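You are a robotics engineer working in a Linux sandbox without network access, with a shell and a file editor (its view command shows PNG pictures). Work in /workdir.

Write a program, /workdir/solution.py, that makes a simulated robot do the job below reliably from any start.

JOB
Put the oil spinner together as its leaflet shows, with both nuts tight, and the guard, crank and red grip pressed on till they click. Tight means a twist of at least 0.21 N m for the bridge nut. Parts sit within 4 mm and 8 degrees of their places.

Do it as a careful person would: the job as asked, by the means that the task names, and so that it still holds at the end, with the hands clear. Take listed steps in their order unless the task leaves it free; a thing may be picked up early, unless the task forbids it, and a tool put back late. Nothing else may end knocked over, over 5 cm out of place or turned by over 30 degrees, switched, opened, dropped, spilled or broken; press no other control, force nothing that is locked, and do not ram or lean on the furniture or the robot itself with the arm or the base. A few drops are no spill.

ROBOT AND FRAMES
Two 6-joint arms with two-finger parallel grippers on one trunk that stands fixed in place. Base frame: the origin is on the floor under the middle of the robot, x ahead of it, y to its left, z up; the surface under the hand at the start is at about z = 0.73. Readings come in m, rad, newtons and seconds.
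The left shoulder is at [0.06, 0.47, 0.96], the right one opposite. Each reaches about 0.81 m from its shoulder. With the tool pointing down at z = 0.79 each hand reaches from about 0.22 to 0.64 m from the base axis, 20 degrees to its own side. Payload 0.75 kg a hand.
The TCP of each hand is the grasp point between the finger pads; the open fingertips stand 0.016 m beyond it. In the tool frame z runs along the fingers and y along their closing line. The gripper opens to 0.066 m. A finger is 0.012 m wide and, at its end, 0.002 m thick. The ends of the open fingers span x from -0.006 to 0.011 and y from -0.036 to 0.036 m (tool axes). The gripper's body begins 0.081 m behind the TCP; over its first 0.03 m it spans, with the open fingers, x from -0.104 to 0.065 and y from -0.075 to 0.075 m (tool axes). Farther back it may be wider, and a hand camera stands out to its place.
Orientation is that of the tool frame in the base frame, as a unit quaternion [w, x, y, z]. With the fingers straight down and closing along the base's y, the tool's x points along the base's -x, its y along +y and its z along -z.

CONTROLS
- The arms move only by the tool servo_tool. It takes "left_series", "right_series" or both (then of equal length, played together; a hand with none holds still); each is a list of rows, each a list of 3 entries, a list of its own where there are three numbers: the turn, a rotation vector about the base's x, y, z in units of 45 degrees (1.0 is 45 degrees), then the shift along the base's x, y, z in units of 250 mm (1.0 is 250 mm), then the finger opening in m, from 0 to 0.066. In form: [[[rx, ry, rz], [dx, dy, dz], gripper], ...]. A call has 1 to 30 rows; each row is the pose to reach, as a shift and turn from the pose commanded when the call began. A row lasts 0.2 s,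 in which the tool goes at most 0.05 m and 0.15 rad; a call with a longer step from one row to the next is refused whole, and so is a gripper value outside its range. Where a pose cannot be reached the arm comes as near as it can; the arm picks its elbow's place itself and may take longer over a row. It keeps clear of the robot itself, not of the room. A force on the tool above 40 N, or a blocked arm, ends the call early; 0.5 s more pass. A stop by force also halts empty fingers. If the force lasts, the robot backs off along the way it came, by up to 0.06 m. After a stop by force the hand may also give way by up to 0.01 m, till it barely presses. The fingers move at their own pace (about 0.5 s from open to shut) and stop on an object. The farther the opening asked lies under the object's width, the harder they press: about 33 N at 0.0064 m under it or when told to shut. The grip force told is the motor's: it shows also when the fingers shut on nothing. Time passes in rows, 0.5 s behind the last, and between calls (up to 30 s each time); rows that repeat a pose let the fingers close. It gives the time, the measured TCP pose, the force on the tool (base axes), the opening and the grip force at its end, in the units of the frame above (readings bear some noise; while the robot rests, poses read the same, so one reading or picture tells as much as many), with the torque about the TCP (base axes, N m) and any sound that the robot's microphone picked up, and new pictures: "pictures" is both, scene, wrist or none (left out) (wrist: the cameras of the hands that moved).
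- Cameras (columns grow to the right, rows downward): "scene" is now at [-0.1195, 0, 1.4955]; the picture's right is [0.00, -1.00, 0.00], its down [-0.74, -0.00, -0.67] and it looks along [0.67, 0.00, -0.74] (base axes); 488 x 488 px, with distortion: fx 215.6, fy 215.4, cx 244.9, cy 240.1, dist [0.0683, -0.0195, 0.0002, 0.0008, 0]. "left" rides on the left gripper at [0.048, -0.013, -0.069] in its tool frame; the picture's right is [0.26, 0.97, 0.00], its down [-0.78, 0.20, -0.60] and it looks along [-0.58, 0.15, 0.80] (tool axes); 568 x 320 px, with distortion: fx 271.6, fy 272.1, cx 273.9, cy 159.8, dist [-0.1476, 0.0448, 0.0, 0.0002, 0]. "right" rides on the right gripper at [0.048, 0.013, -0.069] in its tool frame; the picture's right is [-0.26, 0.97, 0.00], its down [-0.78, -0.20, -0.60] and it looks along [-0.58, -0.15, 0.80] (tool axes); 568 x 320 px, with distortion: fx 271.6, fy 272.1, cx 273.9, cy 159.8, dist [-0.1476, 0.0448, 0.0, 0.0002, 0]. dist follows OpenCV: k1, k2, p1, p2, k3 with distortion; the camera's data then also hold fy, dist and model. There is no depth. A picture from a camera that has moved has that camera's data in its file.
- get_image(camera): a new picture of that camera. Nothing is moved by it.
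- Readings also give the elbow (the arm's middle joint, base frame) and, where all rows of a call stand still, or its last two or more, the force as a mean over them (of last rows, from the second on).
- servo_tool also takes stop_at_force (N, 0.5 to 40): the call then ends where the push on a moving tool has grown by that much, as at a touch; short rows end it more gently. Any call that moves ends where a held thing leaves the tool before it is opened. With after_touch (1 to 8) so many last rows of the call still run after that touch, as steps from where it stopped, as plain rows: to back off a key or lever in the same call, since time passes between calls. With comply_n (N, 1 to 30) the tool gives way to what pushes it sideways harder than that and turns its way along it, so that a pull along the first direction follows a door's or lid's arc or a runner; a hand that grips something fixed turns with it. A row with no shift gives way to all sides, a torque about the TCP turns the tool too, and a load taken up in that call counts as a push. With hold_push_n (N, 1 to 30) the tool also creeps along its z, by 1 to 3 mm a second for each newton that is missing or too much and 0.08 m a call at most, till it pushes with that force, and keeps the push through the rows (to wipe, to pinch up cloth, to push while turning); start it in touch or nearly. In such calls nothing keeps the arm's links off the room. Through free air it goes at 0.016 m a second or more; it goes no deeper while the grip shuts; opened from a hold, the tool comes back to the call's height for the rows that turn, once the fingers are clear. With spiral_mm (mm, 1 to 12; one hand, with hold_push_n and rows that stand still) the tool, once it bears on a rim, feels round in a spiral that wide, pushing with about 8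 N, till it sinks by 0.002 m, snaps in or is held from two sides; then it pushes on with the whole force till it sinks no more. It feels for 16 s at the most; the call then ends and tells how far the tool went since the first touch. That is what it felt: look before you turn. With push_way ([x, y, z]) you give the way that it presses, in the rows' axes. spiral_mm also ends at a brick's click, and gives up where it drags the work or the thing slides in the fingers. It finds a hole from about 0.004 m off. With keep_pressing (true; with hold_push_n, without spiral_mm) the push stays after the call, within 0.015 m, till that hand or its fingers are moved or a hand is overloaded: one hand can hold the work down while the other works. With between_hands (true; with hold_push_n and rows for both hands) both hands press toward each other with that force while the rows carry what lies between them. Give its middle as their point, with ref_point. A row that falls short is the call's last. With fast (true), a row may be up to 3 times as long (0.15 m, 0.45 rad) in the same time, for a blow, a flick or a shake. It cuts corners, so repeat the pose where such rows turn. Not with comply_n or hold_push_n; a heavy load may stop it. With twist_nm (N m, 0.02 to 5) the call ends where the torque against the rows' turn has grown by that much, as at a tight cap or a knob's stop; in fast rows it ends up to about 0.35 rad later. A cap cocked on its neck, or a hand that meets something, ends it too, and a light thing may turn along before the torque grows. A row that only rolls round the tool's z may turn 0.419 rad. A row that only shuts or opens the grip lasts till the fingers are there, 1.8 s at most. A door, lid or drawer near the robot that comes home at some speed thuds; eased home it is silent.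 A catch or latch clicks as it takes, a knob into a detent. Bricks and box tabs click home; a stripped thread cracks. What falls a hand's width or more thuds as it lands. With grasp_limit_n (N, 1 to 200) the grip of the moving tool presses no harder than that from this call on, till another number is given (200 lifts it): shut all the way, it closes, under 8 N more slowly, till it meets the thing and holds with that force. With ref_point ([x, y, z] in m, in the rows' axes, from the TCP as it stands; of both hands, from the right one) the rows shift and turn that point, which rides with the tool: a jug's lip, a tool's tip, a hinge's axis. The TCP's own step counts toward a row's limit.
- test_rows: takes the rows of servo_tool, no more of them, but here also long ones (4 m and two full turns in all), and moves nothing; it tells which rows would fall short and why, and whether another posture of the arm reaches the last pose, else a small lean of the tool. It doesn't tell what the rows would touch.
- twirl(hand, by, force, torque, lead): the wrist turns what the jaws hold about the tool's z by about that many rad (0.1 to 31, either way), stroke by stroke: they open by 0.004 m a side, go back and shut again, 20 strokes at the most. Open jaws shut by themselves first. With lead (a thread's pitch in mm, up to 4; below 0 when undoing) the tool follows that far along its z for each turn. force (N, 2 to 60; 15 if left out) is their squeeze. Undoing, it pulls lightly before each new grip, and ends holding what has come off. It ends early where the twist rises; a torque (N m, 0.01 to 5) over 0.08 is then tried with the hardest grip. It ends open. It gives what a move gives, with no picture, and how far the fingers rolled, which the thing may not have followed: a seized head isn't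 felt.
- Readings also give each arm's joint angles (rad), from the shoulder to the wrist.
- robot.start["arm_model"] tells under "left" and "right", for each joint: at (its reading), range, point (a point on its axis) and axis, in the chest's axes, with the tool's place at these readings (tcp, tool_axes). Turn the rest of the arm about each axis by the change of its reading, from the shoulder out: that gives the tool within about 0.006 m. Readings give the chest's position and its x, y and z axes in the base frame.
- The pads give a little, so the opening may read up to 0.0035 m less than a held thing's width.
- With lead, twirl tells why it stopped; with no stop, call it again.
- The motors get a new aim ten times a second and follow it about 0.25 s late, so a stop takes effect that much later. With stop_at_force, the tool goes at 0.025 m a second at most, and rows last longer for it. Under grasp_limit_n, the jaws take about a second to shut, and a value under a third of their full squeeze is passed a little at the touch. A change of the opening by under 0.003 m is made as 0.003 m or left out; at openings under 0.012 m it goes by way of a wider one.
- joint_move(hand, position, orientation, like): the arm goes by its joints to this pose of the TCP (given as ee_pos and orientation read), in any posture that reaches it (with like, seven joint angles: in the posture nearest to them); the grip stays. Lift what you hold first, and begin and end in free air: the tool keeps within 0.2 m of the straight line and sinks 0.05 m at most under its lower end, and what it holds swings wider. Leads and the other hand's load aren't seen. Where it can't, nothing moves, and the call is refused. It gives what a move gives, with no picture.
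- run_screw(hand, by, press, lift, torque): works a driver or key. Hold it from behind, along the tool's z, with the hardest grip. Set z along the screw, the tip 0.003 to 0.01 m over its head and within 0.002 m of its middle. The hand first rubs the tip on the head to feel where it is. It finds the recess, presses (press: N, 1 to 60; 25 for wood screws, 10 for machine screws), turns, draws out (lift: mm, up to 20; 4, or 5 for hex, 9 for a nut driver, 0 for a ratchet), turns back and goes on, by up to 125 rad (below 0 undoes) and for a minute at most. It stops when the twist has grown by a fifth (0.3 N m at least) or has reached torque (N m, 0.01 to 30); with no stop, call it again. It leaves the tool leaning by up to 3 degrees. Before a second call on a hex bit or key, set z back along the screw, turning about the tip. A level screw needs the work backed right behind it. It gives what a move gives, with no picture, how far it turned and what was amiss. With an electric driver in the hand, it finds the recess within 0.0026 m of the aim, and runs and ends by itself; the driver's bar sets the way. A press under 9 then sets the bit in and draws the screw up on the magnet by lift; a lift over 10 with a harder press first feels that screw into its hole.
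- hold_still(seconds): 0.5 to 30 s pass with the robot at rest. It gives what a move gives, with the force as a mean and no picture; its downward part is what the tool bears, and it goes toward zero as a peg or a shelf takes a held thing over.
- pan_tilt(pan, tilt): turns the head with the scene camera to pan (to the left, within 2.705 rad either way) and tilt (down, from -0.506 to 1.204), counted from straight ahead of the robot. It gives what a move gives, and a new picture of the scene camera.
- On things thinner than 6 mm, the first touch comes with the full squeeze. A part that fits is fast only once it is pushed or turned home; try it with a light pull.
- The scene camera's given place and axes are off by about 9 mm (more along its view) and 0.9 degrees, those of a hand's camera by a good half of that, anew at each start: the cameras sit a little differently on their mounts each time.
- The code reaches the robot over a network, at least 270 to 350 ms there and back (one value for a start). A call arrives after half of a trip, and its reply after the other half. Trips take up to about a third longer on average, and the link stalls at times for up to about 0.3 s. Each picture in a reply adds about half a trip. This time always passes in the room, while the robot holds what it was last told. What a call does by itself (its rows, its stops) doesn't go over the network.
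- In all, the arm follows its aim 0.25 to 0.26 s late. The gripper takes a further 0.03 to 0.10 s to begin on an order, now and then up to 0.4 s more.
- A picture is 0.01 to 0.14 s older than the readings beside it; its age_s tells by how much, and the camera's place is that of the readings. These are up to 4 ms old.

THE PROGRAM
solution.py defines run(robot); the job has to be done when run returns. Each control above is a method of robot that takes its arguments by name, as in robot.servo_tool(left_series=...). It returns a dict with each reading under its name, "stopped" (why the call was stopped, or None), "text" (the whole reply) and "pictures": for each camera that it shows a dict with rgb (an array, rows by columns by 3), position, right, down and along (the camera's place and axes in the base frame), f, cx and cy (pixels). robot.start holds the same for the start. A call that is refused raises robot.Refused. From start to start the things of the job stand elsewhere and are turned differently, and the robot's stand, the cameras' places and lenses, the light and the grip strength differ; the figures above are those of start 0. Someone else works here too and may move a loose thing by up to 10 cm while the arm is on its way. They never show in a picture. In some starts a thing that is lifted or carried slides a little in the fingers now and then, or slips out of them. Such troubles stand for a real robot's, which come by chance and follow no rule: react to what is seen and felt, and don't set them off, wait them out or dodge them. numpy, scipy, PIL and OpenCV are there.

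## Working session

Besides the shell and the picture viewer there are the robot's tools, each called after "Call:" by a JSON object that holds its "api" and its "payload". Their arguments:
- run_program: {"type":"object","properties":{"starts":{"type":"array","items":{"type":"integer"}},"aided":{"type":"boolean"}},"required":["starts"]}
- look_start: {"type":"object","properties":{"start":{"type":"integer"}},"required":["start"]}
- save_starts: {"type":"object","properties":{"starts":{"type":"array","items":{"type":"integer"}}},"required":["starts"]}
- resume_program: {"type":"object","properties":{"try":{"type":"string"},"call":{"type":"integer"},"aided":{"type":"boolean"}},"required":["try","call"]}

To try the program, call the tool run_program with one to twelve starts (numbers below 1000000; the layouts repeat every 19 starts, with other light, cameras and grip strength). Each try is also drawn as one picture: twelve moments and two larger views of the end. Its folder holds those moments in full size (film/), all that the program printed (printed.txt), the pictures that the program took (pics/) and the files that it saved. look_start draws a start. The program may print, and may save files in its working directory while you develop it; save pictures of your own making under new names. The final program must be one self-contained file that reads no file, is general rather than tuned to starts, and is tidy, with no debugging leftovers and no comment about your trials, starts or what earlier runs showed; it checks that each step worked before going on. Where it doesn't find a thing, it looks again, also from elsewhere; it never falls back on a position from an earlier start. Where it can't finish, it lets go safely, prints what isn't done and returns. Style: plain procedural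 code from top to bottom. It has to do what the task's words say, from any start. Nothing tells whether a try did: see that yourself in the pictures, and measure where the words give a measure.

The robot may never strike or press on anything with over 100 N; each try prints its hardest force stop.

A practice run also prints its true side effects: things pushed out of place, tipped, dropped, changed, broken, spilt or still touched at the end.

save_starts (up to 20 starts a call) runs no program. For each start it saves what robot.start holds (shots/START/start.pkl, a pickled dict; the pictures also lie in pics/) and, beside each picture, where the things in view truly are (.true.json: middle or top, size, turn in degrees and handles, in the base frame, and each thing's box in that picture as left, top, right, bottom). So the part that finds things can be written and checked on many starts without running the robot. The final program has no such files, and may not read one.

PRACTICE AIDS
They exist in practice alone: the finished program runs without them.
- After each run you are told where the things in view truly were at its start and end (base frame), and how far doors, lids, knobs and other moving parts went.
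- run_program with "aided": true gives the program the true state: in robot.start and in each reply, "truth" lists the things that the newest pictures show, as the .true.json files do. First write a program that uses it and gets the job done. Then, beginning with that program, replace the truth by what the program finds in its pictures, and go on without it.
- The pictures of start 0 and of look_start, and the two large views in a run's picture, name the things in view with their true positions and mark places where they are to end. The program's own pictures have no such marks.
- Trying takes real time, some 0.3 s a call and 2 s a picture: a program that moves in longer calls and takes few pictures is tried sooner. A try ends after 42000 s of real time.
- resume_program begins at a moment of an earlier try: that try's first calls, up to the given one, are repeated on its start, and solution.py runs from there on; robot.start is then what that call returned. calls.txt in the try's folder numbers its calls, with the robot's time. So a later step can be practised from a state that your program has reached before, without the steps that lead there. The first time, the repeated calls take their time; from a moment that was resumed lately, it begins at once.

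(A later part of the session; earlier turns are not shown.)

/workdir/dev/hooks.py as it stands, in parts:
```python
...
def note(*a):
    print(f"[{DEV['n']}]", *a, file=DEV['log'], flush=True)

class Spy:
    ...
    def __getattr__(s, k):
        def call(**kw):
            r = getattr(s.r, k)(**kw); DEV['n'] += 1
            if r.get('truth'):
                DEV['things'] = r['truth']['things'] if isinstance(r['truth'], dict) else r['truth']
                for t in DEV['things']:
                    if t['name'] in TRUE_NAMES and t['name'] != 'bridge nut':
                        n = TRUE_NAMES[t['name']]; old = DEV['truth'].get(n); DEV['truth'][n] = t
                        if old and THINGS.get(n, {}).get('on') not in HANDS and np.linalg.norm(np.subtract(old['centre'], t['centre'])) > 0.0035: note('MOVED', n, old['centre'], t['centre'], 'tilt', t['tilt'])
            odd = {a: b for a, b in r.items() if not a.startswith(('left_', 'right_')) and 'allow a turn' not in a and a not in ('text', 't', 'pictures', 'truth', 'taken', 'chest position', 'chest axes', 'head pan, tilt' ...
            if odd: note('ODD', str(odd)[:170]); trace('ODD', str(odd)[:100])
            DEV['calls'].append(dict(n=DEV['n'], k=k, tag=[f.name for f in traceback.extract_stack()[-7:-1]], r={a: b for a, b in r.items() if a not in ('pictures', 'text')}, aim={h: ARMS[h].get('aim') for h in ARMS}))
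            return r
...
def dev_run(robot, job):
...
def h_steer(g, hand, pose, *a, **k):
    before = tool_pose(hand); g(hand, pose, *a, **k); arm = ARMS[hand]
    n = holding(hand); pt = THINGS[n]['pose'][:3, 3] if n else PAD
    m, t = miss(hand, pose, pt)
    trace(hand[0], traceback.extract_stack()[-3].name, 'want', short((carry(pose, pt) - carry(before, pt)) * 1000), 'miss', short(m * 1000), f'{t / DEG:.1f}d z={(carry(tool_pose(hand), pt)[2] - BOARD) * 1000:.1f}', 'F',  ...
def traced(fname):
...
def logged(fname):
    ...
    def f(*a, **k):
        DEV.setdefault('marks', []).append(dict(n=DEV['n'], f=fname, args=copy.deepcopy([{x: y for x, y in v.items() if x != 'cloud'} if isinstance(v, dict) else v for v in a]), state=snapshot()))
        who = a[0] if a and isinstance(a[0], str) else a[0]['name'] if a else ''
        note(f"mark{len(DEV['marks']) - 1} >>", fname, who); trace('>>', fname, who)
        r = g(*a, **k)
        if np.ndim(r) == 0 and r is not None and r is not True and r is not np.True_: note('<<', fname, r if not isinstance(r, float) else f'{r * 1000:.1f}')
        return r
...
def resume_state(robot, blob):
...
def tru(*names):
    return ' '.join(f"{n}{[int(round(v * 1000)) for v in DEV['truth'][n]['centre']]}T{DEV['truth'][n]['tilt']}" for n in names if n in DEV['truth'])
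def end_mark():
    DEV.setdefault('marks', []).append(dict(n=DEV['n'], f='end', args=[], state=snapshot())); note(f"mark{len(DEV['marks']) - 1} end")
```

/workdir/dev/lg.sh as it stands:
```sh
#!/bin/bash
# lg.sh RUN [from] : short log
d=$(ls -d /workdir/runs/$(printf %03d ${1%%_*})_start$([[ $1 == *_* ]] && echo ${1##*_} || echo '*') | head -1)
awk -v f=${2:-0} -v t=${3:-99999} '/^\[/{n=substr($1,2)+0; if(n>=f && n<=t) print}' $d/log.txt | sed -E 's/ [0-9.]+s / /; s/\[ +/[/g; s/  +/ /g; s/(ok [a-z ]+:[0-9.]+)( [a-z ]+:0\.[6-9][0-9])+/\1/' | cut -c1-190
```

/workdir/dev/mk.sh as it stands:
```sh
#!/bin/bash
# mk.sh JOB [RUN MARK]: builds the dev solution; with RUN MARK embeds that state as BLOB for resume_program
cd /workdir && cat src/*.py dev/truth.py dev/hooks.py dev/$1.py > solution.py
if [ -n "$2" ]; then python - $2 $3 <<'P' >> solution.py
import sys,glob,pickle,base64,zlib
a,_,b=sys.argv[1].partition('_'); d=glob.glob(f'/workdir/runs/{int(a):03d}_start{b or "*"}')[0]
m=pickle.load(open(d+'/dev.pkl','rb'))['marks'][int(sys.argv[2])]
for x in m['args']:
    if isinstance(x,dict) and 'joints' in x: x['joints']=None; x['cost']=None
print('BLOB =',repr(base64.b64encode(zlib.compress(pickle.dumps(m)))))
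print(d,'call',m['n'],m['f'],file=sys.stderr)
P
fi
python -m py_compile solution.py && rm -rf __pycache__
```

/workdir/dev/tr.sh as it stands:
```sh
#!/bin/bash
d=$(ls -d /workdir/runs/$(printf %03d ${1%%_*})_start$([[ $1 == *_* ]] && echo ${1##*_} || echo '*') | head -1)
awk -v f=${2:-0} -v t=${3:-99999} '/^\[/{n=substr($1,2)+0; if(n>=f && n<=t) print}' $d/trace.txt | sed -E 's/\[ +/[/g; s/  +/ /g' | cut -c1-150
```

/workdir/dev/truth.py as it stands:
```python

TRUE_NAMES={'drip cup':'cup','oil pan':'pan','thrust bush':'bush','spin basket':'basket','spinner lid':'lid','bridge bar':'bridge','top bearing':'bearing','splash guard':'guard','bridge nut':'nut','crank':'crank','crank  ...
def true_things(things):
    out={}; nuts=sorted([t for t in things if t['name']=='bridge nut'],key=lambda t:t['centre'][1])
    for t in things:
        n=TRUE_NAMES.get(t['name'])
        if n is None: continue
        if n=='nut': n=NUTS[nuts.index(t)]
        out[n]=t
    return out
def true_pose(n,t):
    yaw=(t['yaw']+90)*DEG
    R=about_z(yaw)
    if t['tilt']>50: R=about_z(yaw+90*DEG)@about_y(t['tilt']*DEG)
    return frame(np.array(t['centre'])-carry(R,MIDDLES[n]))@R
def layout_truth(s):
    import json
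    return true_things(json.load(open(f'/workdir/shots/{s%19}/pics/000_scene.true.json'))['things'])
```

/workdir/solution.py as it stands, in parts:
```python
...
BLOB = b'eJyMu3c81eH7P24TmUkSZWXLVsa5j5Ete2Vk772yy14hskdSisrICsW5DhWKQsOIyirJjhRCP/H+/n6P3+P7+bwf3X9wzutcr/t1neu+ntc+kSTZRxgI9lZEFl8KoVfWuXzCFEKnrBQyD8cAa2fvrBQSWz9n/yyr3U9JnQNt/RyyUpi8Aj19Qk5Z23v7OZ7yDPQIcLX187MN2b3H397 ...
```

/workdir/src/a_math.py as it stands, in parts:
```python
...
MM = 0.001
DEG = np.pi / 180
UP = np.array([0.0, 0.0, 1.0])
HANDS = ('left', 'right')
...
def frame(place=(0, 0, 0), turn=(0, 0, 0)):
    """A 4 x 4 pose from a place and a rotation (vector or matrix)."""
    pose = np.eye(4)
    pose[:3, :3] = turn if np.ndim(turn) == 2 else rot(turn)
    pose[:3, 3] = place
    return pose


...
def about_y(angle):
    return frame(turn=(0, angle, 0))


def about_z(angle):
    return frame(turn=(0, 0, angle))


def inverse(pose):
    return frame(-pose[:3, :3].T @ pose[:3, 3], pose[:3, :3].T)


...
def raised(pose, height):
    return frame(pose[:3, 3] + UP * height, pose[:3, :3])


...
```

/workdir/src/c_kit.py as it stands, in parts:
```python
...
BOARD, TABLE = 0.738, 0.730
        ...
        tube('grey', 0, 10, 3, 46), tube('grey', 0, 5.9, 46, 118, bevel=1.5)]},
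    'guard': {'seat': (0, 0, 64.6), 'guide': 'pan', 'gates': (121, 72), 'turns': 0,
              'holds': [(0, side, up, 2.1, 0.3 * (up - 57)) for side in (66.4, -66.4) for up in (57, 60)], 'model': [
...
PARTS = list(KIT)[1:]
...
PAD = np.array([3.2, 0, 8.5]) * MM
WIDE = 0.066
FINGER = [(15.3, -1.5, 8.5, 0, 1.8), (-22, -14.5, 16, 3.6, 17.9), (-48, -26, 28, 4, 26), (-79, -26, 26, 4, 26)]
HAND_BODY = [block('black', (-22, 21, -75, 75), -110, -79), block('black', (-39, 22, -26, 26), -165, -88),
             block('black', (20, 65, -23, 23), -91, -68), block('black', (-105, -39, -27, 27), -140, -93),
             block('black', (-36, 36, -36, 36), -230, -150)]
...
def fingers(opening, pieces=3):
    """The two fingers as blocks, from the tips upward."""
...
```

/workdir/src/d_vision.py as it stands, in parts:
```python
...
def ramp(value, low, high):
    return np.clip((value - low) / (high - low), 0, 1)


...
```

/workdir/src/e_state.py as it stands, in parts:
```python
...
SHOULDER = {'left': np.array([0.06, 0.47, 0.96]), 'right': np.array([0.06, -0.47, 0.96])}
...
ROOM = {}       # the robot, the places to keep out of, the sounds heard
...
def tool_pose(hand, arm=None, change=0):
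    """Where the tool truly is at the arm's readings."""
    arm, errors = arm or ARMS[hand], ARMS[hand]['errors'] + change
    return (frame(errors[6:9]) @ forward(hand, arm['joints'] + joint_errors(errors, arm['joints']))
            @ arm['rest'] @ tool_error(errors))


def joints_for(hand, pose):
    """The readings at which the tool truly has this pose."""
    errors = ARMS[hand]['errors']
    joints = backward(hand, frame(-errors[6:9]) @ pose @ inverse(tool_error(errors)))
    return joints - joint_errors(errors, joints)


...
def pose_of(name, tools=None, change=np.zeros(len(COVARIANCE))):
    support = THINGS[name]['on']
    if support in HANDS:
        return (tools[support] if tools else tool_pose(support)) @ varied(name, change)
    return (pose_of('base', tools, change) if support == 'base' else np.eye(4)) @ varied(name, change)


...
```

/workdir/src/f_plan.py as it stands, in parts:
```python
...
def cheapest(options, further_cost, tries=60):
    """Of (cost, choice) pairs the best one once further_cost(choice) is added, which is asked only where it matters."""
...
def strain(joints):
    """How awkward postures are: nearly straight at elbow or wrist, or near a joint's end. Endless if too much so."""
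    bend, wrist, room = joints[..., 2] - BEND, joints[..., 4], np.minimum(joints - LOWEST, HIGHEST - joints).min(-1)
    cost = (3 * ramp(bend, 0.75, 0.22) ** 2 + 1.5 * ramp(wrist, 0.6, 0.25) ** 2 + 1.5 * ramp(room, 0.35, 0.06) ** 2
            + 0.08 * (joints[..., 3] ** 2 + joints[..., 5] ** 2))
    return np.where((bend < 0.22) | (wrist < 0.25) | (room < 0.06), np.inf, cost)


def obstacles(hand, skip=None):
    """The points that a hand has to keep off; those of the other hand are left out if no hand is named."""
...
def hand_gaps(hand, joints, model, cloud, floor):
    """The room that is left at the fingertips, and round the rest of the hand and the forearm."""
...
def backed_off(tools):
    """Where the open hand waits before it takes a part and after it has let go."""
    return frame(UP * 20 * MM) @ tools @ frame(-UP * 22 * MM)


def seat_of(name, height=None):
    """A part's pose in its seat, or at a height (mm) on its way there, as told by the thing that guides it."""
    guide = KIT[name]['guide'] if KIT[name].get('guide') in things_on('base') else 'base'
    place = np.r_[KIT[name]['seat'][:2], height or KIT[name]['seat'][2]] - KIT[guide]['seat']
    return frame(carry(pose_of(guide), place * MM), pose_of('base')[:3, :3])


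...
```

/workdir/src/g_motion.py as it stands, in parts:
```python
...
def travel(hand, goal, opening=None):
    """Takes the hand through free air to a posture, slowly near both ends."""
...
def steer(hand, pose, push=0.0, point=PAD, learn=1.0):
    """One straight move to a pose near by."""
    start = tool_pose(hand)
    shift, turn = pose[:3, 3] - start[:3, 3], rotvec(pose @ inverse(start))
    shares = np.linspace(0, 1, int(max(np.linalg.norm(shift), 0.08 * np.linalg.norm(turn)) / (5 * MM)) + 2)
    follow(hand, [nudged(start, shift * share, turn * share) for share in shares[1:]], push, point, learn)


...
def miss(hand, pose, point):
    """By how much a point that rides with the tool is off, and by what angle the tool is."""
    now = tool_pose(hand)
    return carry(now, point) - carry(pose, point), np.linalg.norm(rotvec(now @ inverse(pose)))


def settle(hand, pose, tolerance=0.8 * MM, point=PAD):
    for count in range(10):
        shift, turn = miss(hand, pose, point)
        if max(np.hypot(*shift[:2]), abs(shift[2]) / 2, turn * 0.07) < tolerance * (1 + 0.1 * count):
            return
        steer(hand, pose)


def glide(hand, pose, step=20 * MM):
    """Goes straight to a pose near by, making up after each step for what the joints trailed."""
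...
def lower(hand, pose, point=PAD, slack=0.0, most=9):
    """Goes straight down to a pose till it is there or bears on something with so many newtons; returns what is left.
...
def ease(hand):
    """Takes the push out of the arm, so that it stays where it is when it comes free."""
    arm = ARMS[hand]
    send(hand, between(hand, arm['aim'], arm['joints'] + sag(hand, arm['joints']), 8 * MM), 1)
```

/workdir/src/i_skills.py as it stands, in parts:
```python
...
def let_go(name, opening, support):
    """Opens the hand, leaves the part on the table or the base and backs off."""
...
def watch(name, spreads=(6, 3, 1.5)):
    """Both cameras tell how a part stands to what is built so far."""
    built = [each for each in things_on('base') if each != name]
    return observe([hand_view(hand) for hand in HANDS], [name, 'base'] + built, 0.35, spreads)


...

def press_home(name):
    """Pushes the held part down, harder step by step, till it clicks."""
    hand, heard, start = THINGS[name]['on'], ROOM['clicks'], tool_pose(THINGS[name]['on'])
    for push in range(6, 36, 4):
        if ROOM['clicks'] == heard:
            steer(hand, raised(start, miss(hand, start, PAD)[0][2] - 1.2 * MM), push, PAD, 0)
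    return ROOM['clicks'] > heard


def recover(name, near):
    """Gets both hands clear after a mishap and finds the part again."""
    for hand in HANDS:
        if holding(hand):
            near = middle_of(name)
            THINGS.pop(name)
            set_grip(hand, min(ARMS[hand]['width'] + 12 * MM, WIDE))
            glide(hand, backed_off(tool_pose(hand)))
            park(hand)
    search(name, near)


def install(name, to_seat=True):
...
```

```bash
cd /workdir && python - <<'E'
p='src/i_skills.py'; s=open(p).read()
a=s.index("def press_home("); b=s.index("def recover(")
s=s[:a]+'''def press_home(hands, point):
    """Pushes down with one hand or two, harder step by step, till there is a click."""
    heard, starts = ROOM['clicks'], {hand: tool_pose(hand) for hand in hands}
    for push in range(6, 36, 4):
        for hand in hands if ROOM['clicks'] == heard else ():
            sunk = miss(hand, starts[hand], point)[0][2]
            steer(hand, raised(starts[hand], sunk - 1.2 * MM), push / len(hands), point, 0)
    return ROOM['clicks'] > heard


def rim_pose(hand):
    """The tool pose, in the base's frame, that lays the fingers' edges on the hand's own side of the guard's rim."""
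    top, side = inverse(pose_of('base')) @ raised(seat_of('guard'), 66 * MM), np.sign(SHOULDER[hand][1])
    options = [((azimuth - 110) / 15 + (60 - lean) / 10 + abs(swing) / 20,
                top @ about_z(side * azimuth * DEG) @ frame((66.4 * MM, 0, 0), UP * (180 + swing) * DEG)
                @ about_y((180 - lean) * DEG) @ frame(-FINGER_EDGE))
               for azimuth in (110, 116, 122) for lean in range(40, 66, 5) for swing in range(-30, 31, 10)]
    model, cloud = fingers(14 * MM) + HAND_BODY, obstacles(None, 'guard')

    def tightness(tool):
        tips, body = hand_gaps(hand, joints_for(hand, pose_of('base') @ tool), model, cloud, BOARD)
        return 9 * ramp(tips, 4 * MM, 0) + 9 * ramp(body, 14 * MM, 0)

    return cheapest([(cost + strain(joints_for(hand, pose_of('base') @ tool)), tool) for cost, tool in options],
                    tightness)[1]


def press_guard():
    """Clicks the guard onto the pan with both hands, since a push on one side only tips it."""
    tools = {hand: rim_pose(hand) for hand in HANDS}
    for hand in HANDS:
        travel(hand, joints_for(hand, raised(pose_of('base') @ tools[hand], 15 * MM)), 14 * MM)
    watch('guard')
    for hand in HANDS:
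        settle(hand, raised(pose_of('base') @ tools[hand], 6 * MM), 1.2 * MM)
        lower(hand, raised(pose_of('base') @ tools[hand], -3 * MM), FINGER_EDGE, 1 * MM, 0)
    clicked = press_home(HANDS, FINGER_EDGE)
    for hand in HANDS:
        steer(hand, tool_pose(hand), 5, FINGER_EDGE, 0)
    for hand in HANDS:
        ease(hand)
    for hand in HANDS:
        glide(hand, backed_off(tool_pose(hand)))
    return clicked


'''+s[b:]
open(p,'w').write(s)
p='src/c_kit.py'; s=open(p).read()
s=s.replace("WIDE = 0.066","FINGER_EDGE = np.array([10.1, 0, 7.3]) * MM\nWIDE = 0.066")
s=s.replace("'seat': (0, 0, 64.6)","'seat': (0, 0, 65)")
open(p,'w').write(s)
p='dev/hooks.py'; s=open(p).read()
s=s.replace("who = a[0] if a and isinstance(a[0], str) else a[0]['name'] if a else ''","who = a[0]['name'] if a and isinstance(a[0], dict) else a[0] if a else ''")
s=s.replace("f'push {a[0]}' if a and a[0] else '')","f'push {a[0]} ' + tru(n or 'guard') if a and a[0] else '')")
s=s.replace("            if odd: note(","            if 'click' in r.get('text', ''): note('TEXT', [l for l in r['text'].splitlines() if 'click' in l])\n            if odd: note(")
open(p,'w').write(s)
E
cat > dev/j_b.py <<'E'

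def job(robot):
    name, opening, _ = resume_state(robot, BLOB)
    let_go(name, opening, 'base')
    watch(name)
    if press_guard():
        watch(name)
        for name in PARTS[5:7]:
            install(name)
    end_mark()

def run(robot):
    dev_run(robot, job)
E
dev/mk.sh j_b 19 30
```

```text
/workdir/runs/019_start0 call 409 let_go
```

Call:
{"api": "resume_program", "payload": {"try": "019_start0", "call": 409, "aided": true}}

```text
start 0: the program ran to its end; ended at 915 s after 43 calls; force stops 0; side effects: none; picture: runs/022_start0/film.png
truly, at the start (base frame, m): drip cup middle [0.434, 0.447, 0.751], turned 114.0 degrees; oil pan middle [0.273, 0.248, 0.752], turned -180.0 degrees; thrust bush middle [0.32, 0.446, 0.745], turned 177.0 degrees; spin basket middle [0.239, -0.172, 0.797], turned -167.0 degrees; spinner lid middle [0.443, -0.195, 0.75], turned -90.0 degrees; bridge bar middle [0.238, 0.02, 0.744], turned -90.0 degrees; top bearing middle [0.497, 0.422, 0.748], turned -14.0 degrees; splash guard middle [0.438, 0.265, 0.771], turned 81.0 degrees; bridge nut middle [0.248, -0.305, 0.745], turned -90.0 degrees; bridge nut middle [0.299, -0.417, 0.742], turned -20.0 degrees; crank middle [0.317, -0.289, 0.752], turned 147.0 degrees; crank grip middle [0.517, -0.344, 0.749], turned 26.0 degrees; spinner base middle [0.409, 0.02, 0.827], turned -90.0 degrees; beige work board middle [0.358, 0.02, 0.738], turned -90.0 degrees; spinner leaflet middle [0.662, 0.054, 0.863], turned -91.0 degrees
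truly, at the end (base frame, m): drip cup middle [0.336, 0.02, 0.763], turned 113.0 degrees; oil pan middle [0.42, 0.02, 0.796], turned -89.0 degrees; spin basket middle [0.433, 0.02, 0.869], turned 132.0 degrees; spinner lid middle [0.443, -0.195, 0.75], turned -90.0 degrees; bridge bar middle [0.238, 0.02, 0.744], turned -90.0 degrees; splash guard middle [0.433, 0.02, 0.835], turned 32.0 degrees; bridge nut middle [0.248, -0.305, 0.745], turned -90.0 degrees; bridge nut middle [0.299, -0.417, 0.742], turned -21.0 degrees; crank middle [0.317, -0.289, 0.752], turned 147.0 degrees; crank grip middle [0.344, -0.134, 0.754], turned 117.0 degrees; spinner base middle [0.409, 0.02, 0.827], turned -90.0 degrees; beige work board middle [0.358, 0.02, 0.738], turned -90.0 degrees; spinner leaflet middle [0.662, 0.054, 0.863], turned -91.0 degrees
real 159s
```

```bash
cd /workdir; dev/lg.sh 22 | grep -v "mark.*\(take\|bring\)" ; dev/tr.sh 22 | sed -n '/press_guard/,/install/p;/slide_on/,/let_go/p'
```

```text
[409] resumed; joints differ by [array([0., 2., -3., -4., 5., 5.]), array([0., -1., 2., 14., -9., -16.])]
[409] mark0 >> let_go guard
[415] obs0 lr ok guard:0.81 bush:0.00 pan:0.80 x2=8 guard@base [431.6 15.8 835.8] tilt 0.4 | err [-1.4 -4.2 -0.2] T0 Y122
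[415] mark1 >> press_guard 
[420] obs1 lr ok guard:0.80 cup:0.00 bush:0.00 pan:0.17 x2=7 guard@base [431.7 15.8 836.1] tilt 0.3 | err [-1.3 -4.2 0.1] T0 Y122
[428] mark2 >> press_home ('left', 'right')
[433] ODD {'heard': 'snap'}
[444] << press_home False
[452] << press_guard False
[452] mark3 end
[415] >> press_guard 
[421] l settle want [1.8 2.3 -10.6] miss [-0.3 0.2 0.3] 0.2d z=142.6 F [-0.3 -0.6 2.6] 
[422] l lower want [-0.0 0.0 -3.0] miss [0.8 0.2 0.2] 0.3d z=139.8 F [-1.0 0.9 2.6] 
[423] l lower want [0.0 -0.0 -4.0] miss [0.6 0.1 1.5] 0.3d z=137.3 F [-3.2 3.5 4.3] 
[424] l lower want [-0.3 -0.1 -4.3] miss [0.7 -0.6 3.8] 0.6d z=136.8 F [-4.0 4.5 6.4] 
[425] r settle want [-0.3 0.2 -9.1] miss [0.7 -0.5 0.2] 0.3d z=142.5 F [1.7 0.9 2.9] 
[426] r lower want [0.0 0.0 -3.0] miss [-0.1 -0.4 -1.0] 0.2d z=138.4 F [-1.9 -3.5 2.2] 
[427] r lower want [-0.0 0.0 -4.0] miss [1.6 0.8 2.5] 0.8d z=136.9 F [0.0 -0.7 5.0] 
[428] r lower want [-1.2 0.0 -3.9] miss [1.6 0.6 3.4] 0.8d z=136.4 F [-4.2 -6.6 5.1] 
[428] >> press_home ('left', 'right')
[429] l press_home want [0.0 0.0 -1.2] miss [0.7 -0.3 1.1] 0.4d z=136.6 F [-1.9 3.6 8.1] push 3.0 guard[433, 20, 836]T0
[430] r press_home want [-0.0 0.0 -1.2] miss [0.2 0.7 1.6] 0.3d z=136.6 F [-1.6 -2.3 7.3] push 3.0 guard[433, 20, 836]T0
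[431] l press_home want [-0.7 0.2 -1.2] miss [0.2 0.1 0.7] 0.6d z=135.9 F [-1.2 2.5 7.7] push 5.0 guard[433, 20, 836]T0
[432] r press_home want [0.0 -0.8 -1.2] miss [-0.0 0.7 0.8] 0.2d z=135.9 F [-3.5 -2.6 9.5] push 5.0 guard[433, 20, 836]T1
[433] ODD {'heard': 'snap'}
[433] l press_home want [-0.0 -0.0 -1.2] miss [0.5 -0.2 1.2] 0.7d z=135.7 F [-3.7 2.4 12.2] push 7.0 guard[433, 20, 835]T0
[434] r press_home want [-0.2 -0.4 -1.2] miss [0.3 0.4 1.1] 0.3d z=135.4 F [-2.5 -1.0 11.8] push 7.0 guard[433, 20, 835]T0
[435] l press_home want [-0.6 0.2 -1.2] miss [0.4 -0.3 1.3] 0.7d z=135.7 F [3.8 -3.1 7.4] push 9.0 guard[433, 20, 835]T0
[436] r press_home want [-0.2 -0.4 -1.2] miss [0.4 0.5 1.0] 0.7d z=135.1 F [0.0 0.1 15.9] push 9.0 guard[433, 20, 835]T0
[437] l press_home want [-0.5 0.2 -1.2] miss [0.5 -0.2 1.2] 0.7d z=135.7 F [1.2 -0.8 16.5] push 11.0 guard[433, 20, 835]T0
[438] r press_home want [-0.2 -0.4 -1.2] miss [0.3 0.5 1.2] 0.7d z=135.1 F [0.9 0.9 15.4] push 11.0 guard[433, 20, 835]T0
[439] l press_home want [-0.4 0.1 -1.2] miss [0.6 -0.0 1.1] 1.2d z=135.6 F [2.7 -3.6 18.5] push 13.0 guard[433, 20, 835]T0
[440] r press_home want [-0.3 -0.6 -1.2] miss [0.3 0.5 1.1] 0.7d z=135.0 F [-1.5 1.8 19.4] push 13.0 guard[433, 20, 835]T0
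[441] l press_home want [-0.5 0.0 -1.2] miss [0.5 -0.3 1.3] 0.8d z=135.7 F [-3.9 3.0 20.6] push 15.0 guard[433, 20, 835]T0
[442] r press_home want [-0.2 -0.4 -1.2] miss [0.4 0.5 1.2] 0.7d z=135.0 F [0.5 1.6 21.7] push 15.0 guard[433, 20, 835]T0
[443] l press_home want [-0.6 0.1 -1.2] miss [0.4 -0.1 1.1] 1.2d z=135.6 F [-1.1 -0.4 22.5] push 17.0 guard[433, 20, 835]T0
[444] r press_home want [-0.3 -0.5 -1.2] miss [0.3 0.6 1.2] 0.7d z=135.0 F [-0.5 2.1 22.6] push 17.0 guard[433, 20, 835]T0
[445] l press_guard want [0.0 0.0 0.0] miss [-0.0 -0.1 -0.2] 0.3d z=135.4 F [3.1 -1.3 4.0] push 5 guard[433, 20, 835]T0
[446] r press_guard want [0.0 0.0 0.0] miss [-0.2 -0.1 0.3] 0.2d z=135.3 F [0.1 0.7 5.0] push 5 guard[433, 20, 835]T0
[447] l EASE moved [-0.1 -0.9 0.1] open 13.9 F [1.2 -1.4 0.5] T [11. 2. 4.] lag [-5 0 -2 -19 2 16]
[448] r EASE moved [0.1 0.0 0.0] open 13.6 F [-0.2 -1.8 1.3] T [-5. 0. 4.] lag [0 0 0 2 0 0]
[449] l glide want [-3.8 9.2 14.6] miss [-0.6 0.6 -1.4] 0.2d z=148.8 F [3.0 -3.1 -5.0] 
[450] l glide want [-3.2 8.6 16.0] miss [-1.4 -1.1 -0.3] 0.5d z=164.5 F [4.1 -3.9 -5.0] 
[451] r glide want [-3.9 -9.2 14.5] miss [-0.3 1.4 -1.5] 0.3d z=148.4 F [4.2 5.1 -4.6] 
[452] r glide want [-3.6 -10.6 16.0] miss [-0.7 1.5 0.5] 0.6d z=164.9 F [5.0 5.4 -4.6] 
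```

```bash
cd /workdir && ls && wc -l src/*.py dev/*.py && cat src/i_skills.py
```

```text
dev
pics
runs
shots
solution.py
src
start0
tmp
    84 src/a_math.py
   156 src/b_solids.py
    95 src/c_kit.py
   185 src/d_vision.py
   225 src/e_state.py
   258 src/f_plan.py
   143 src/g_motion.py
   199 src/h_find.py
   193 src/i_skills.py
    26 dev/an6.py
    24 dev/cal_base.py
    15 dev/cal_hand.py
    42 dev/cal_parts.py
    10 dev/crop.py
    98 dev/dv.py
    17 dev/exp1.py
    40 dev/exp2.py
    33 dev/exp3.py
    24 dev/exp4.py
    19 dev/exp5.py
    37 dev/exp6.py
    38 dev/exp7.py
    23 dev/exp8.py
   138 dev/hooks.py
    10 dev/j_a.py
    13 dev/j_b.py
     3 dev/j_find.py
    24 dev/j_noise.py
   122 dev/lib0.py
     6 dev/load.py
    18 dev/mont.py
     9 dev/p_band.py
    51 dev/rp.py
    34 dev/show.py
    29 dev/t_plan.py
    12 dev/t_spot.py
    18 dev/truth.py
     8 dev/up.py
  2479 total


# ---------------------------------------------------------------- handling the parts

def still_held(name):
    hand = THINGS[name]['on']
    return hand in HANDS and abs(ARMS[hand]['opening'] - ARMS[hand]['width'] + 1 * MM) < 4.5 * MM


def take(stand, grasp):
    """Picks a part up, looking at it on the way; False if it is not where it was or does not come along."""
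    name, hand = stand['name'], stand['hand']
    hold, opening = inverse(pose_of(name)) @ stand['pose'] @ GRASPS[name]['tools'][grasp], opening_for(stand, grasp)
    make_room(hand)
    heading = bearing_of((pose_of(name) @ hold @ ARMS[hand]['mount'])[:3, 2])
    doubt(name, (2, 2, 0), (0, 0, 2))
    if not observe([look_at(hand, middle_of(name), 0.14 + SIZES[name], 55, heading)], [name], 0.5, (10, 6, 3, 1.5)):
        return False
    travel(hand, joints_for(hand, backed_off(pose_of(name) @ hold)), opening)
    if not observe([hand_view(hand)], [name], 0.4):
        return False
    settle(hand, backed_off(pose_of(name) @ hold), 3 * MM)
    glide(hand, raised(pose_of(name) @ hold, 4 * MM), 14 * MM)
    if not observe([hand_view(hand)], [name], 0.35):
        glide(hand, backed_off(tool_pose(hand)), 15 * MM)
        return False
    settle(hand, pose_of(name) @ hold)
    held = inverse(tool_pose(hand)) @ pose_of(name)
    set_grip(hand, 0)
    ARMS[hand]['width'] = GRASPS[name]['widths'][grasp[0]]
    believe(name, hand, frame((0, -carry(held @ hold, PAD)[1], 0)) @ held, (1, 0.5, 1), (1.5, 4, 1.5))
    glide(hand, raised(tool_pose(hand), 30 * MM))
    return still_held(name) and observe([hand_view(hand)], [name], 0.35, (10, 6, 3, 1.5))


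def tool_for(name, planned, target):
    """The tool pose next to the planned one that gives the held part a pose, or one that looks the same."""
    part, turns = planned @ THINGS[name]['pose'], KIT[name]['turns']
    part = nudged(part, target[:3, 3] - part[:3, 3], turn_onto(part[:3, 2], target[:3, 2]))
    if turns:
        part = part @ about_z(wrapped(turns * bearing_of(part[:3, :3].T @ target[:3, 0])) / turns)
    return part @ inverse(THINGS[name]['pose'])


def let_go(name, opening, support):
    """Opens the hand, leaves the part on the table or the base and backs off."""
    hand = THINGS[name]['on']
    ease(hand)
    pose = pose_of(name)
    set_grip(hand, opening)
    if support == 'base':
        believe(name, 'base', inverse(pose_of('base')) @ pose, 1, 1.5)
    else:
        lay_down(name, pose)
    glide(hand, backed_off(tool_pose(hand)), 22 * MM)


def put_down(stand, grasp):
    name, hand = stand['name'], stand['hand']
    planned = stand['pose'] @ GRASPS[name]['tools'][grasp]
    travel(hand, joints_for(hand, tool_for(name, planned, raised(stand['pose'], 20 * MM))))
    doubt(name, (1, 0, 1), (0.5, 3, 0.5))
    if not (still_held(name) and observe([hand_view(hand)], [name], 0.35, (10, 6, 3, 1.5))):
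        return False
    glide(hand, tool_for(name, planned, raised(stand['pose'], 8 * MM)))
    lower(hand, tool_for(name, planned, raised(stand['pose'], -1.5 * MM)), slack=3 * MM, most=0)
    let_go(name, opening_for(stand, grasp), 'table')
    return observe([hand_view(hand)], [name], 0.45, (10, 6, 3, 1.5))


def watch(name, spreads=(6, 3, 1.5)):
    """Both cameras tell how a part stands to what is built so far."""
    built = [each for each in things_on('base') if each != name]
    return observe([hand_view(hand) for hand in HANDS], [name, 'base'] + built, 0.35, spreads)


def bring_over(stand, grasp):
    """Carries the held part over its seat, and brings the other hand's camera to see it from the side."""
    name, hand = stand['name'], stand['hand']
    planned, gate = stand['pose'] @ GRASPS[name]['tools'][grasp], KIT[name]['gates'][0]
    make_room(hand)
    travel(hand, joints_for(hand, tool_for(name, planned, seat_of(name, gate + 14))))
    ARMS[hand]['claims'] = [pose_at(hand, joints) for joints in stand['joints'][(slice(None), *grasp)]]
    target = seat_of(name, gate)[:3, 3]
    travel(OTHER[hand], plan_viewpoint(OTHER[hand], target, 0.15 + 0.7 * SIZES[name], 22 * DEG), WIDE)
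    ARMS[hand]['claims'] = []
    doubt(name, (1, 0, 1), (0.5, 3, 0.5))
    doubt('base', (1, 1, 0), (0, 0, 0.5))
    return planned


def slide_on(name, planned):
    """Lowers the held part through its gates to its seat; returns the height that is left."""
    hand, gates = THINGS[name]['on'], KIT[name]['gates']
    for gate, goal in zip(gates, [gate + 4 for gate in gates[1:]] + [KIT[name]['seat'][2] - 0.5]):
        if gate == gates[0]:
            glide(hand, tool_for(name, planned, seat_of(name, gate + 6)))
            settle(hand, tool_for(name, planned, seat_of(name, gate + 5)), 1.2 * MM, THINGS[name]['pose'][:3, 3])
        watch(name)
        foot = THINGS[name]['pose'][:3, 3]
        if gate == gates[0]:
            settle(hand, tool_for(name, planned, seat_of(name, gate + 2.5)), 0.6 * MM, foot)
        left = lower(hand, tool_for(name, planned, seat_of(name, goal)), foot, 0.3 * MM)
        if left > 3 * MM:
            break
    return pose_of(name)[2, 3] - seat_of(name)[2, 3]


def press_home(hands, point):
    """Pushes down with one hand or two, harder step by step, till there is a click."""
    heard, starts = ROOM['clicks'], {hand: tool_pose(hand) for hand in hands}
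    for push in range(6, 36, 4):
        for hand in hands if ROOM['clicks'] == heard else ():
            sunk = miss(hand, starts[hand], point)[0][2]
            steer(hand, raised(starts[hand], sunk - 1.2 * MM), push / len(hands), point, 0)
    return ROOM['clicks'] > heard


def rim_pose(hand):
    """The tool pose, in the base's frame, that lays the fingers' edges on the hand's own side of the guard's rim."""
    top, side = inverse(pose_of('base')) @ raised(seat_of('guard'), 66 * MM), np.sign(SHOULDER[hand][1])
    options = [((azimuth - 110) / 15 + (60 - lean) / 10 + abs(swing) / 20,
                top @ about_z(side * azimuth * DEG) @ frame((66.4 * MM, 0, 0), UP * (180 + swing) * DEG)
                @ about_y((180 - lean) * DEG) @ frame(-FINGER_EDGE))
               for azimuth in (110, 116, 122) for lean in range(40, 66, 5) for swing in range(-30, 31, 10)]
    model, cloud = fingers(14 * MM) + HAND_BODY, obstacles(None, 'guard')

    def tightness(tool):
        tips, body = hand_gaps(hand, joints_for(hand, pose_of('base') @ tool), model, cloud, BOARD)
        return 9 * ramp(tips, 4 * MM, 0) + 9 * ramp(body, 14 * MM, 0)

    return cheapest([(cost + strain(joints_for(hand, pose_of('base') @ tool)), tool) for cost, tool in options],
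                    tightness)[1]


def press_guard():
    """Clicks the guard onto the pan with both hands, since a push on one side only tips it."""
    tools = {hand: rim_pose(hand) for hand in HANDS}
    for hand in HANDS:
        travel(hand, joints_for(hand, raised(pose_of('base') @ tools[hand], 15 * MM)), 14 * MM)
    watch('guard')
    for hand in HANDS:
        settle(hand, raised(pose_of('base') @ tools[hand], 6 * MM), 1.2 * MM)
        lower(hand, raised(pose_of('base') @ tools[hand], -3 * MM), FINGER_EDGE, 1 * MM, 0)
    clicked = press_home(HANDS, FINGER_EDGE)
    for hand in HANDS:
        steer(hand, tool_pose(hand), 5, FINGER_EDGE, 0)
    for hand in HANDS:
        ease(hand)
    for hand in HANDS:
        glide(hand, backed_off(tool_pose(hand)))
    return clicked


def recover(name, near):
    """Gets both hands clear after a mishap and finds the part again."""
    for hand in HANDS:
        if holding(hand):
            near = middle_of(name)
            THINGS.pop(name)
            set_grip(hand, min(ARMS[hand]['width'] + 12 * MM, WIDE))
            glide(hand, backed_off(tool_pose(hand)))
            park(hand)
    search(name, near)


def install(name, to_seat=True):
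    for _ in range(5):
        start, goal, row = plan_move(name, to_seat)
        near, grasp = middle_of(name), best_grasp(goal, row)[1]
        try:
            taken = take(start, best_grasp(start, row)[1])
        except RuntimeError:
            taken = False
        if not taken:
            recover(name, near)
            continue
        if not goal['seat']:
            if not put_down(goal, grasp):
                raise RuntimeError('put')
            if not to_seat:
                return
            continue
        planned = bring_over(goal, grasp)
        watch(name, (10, 6, 3, 1.5))
        left = slide_on(name, planned)
        watch(name)
        if left > 6 * MM:
            raise RuntimeError('slide')
        let_go(name, opening_for(goal, grasp), 'base')
        watch(name)
        return
    raise RuntimeError('install')
```

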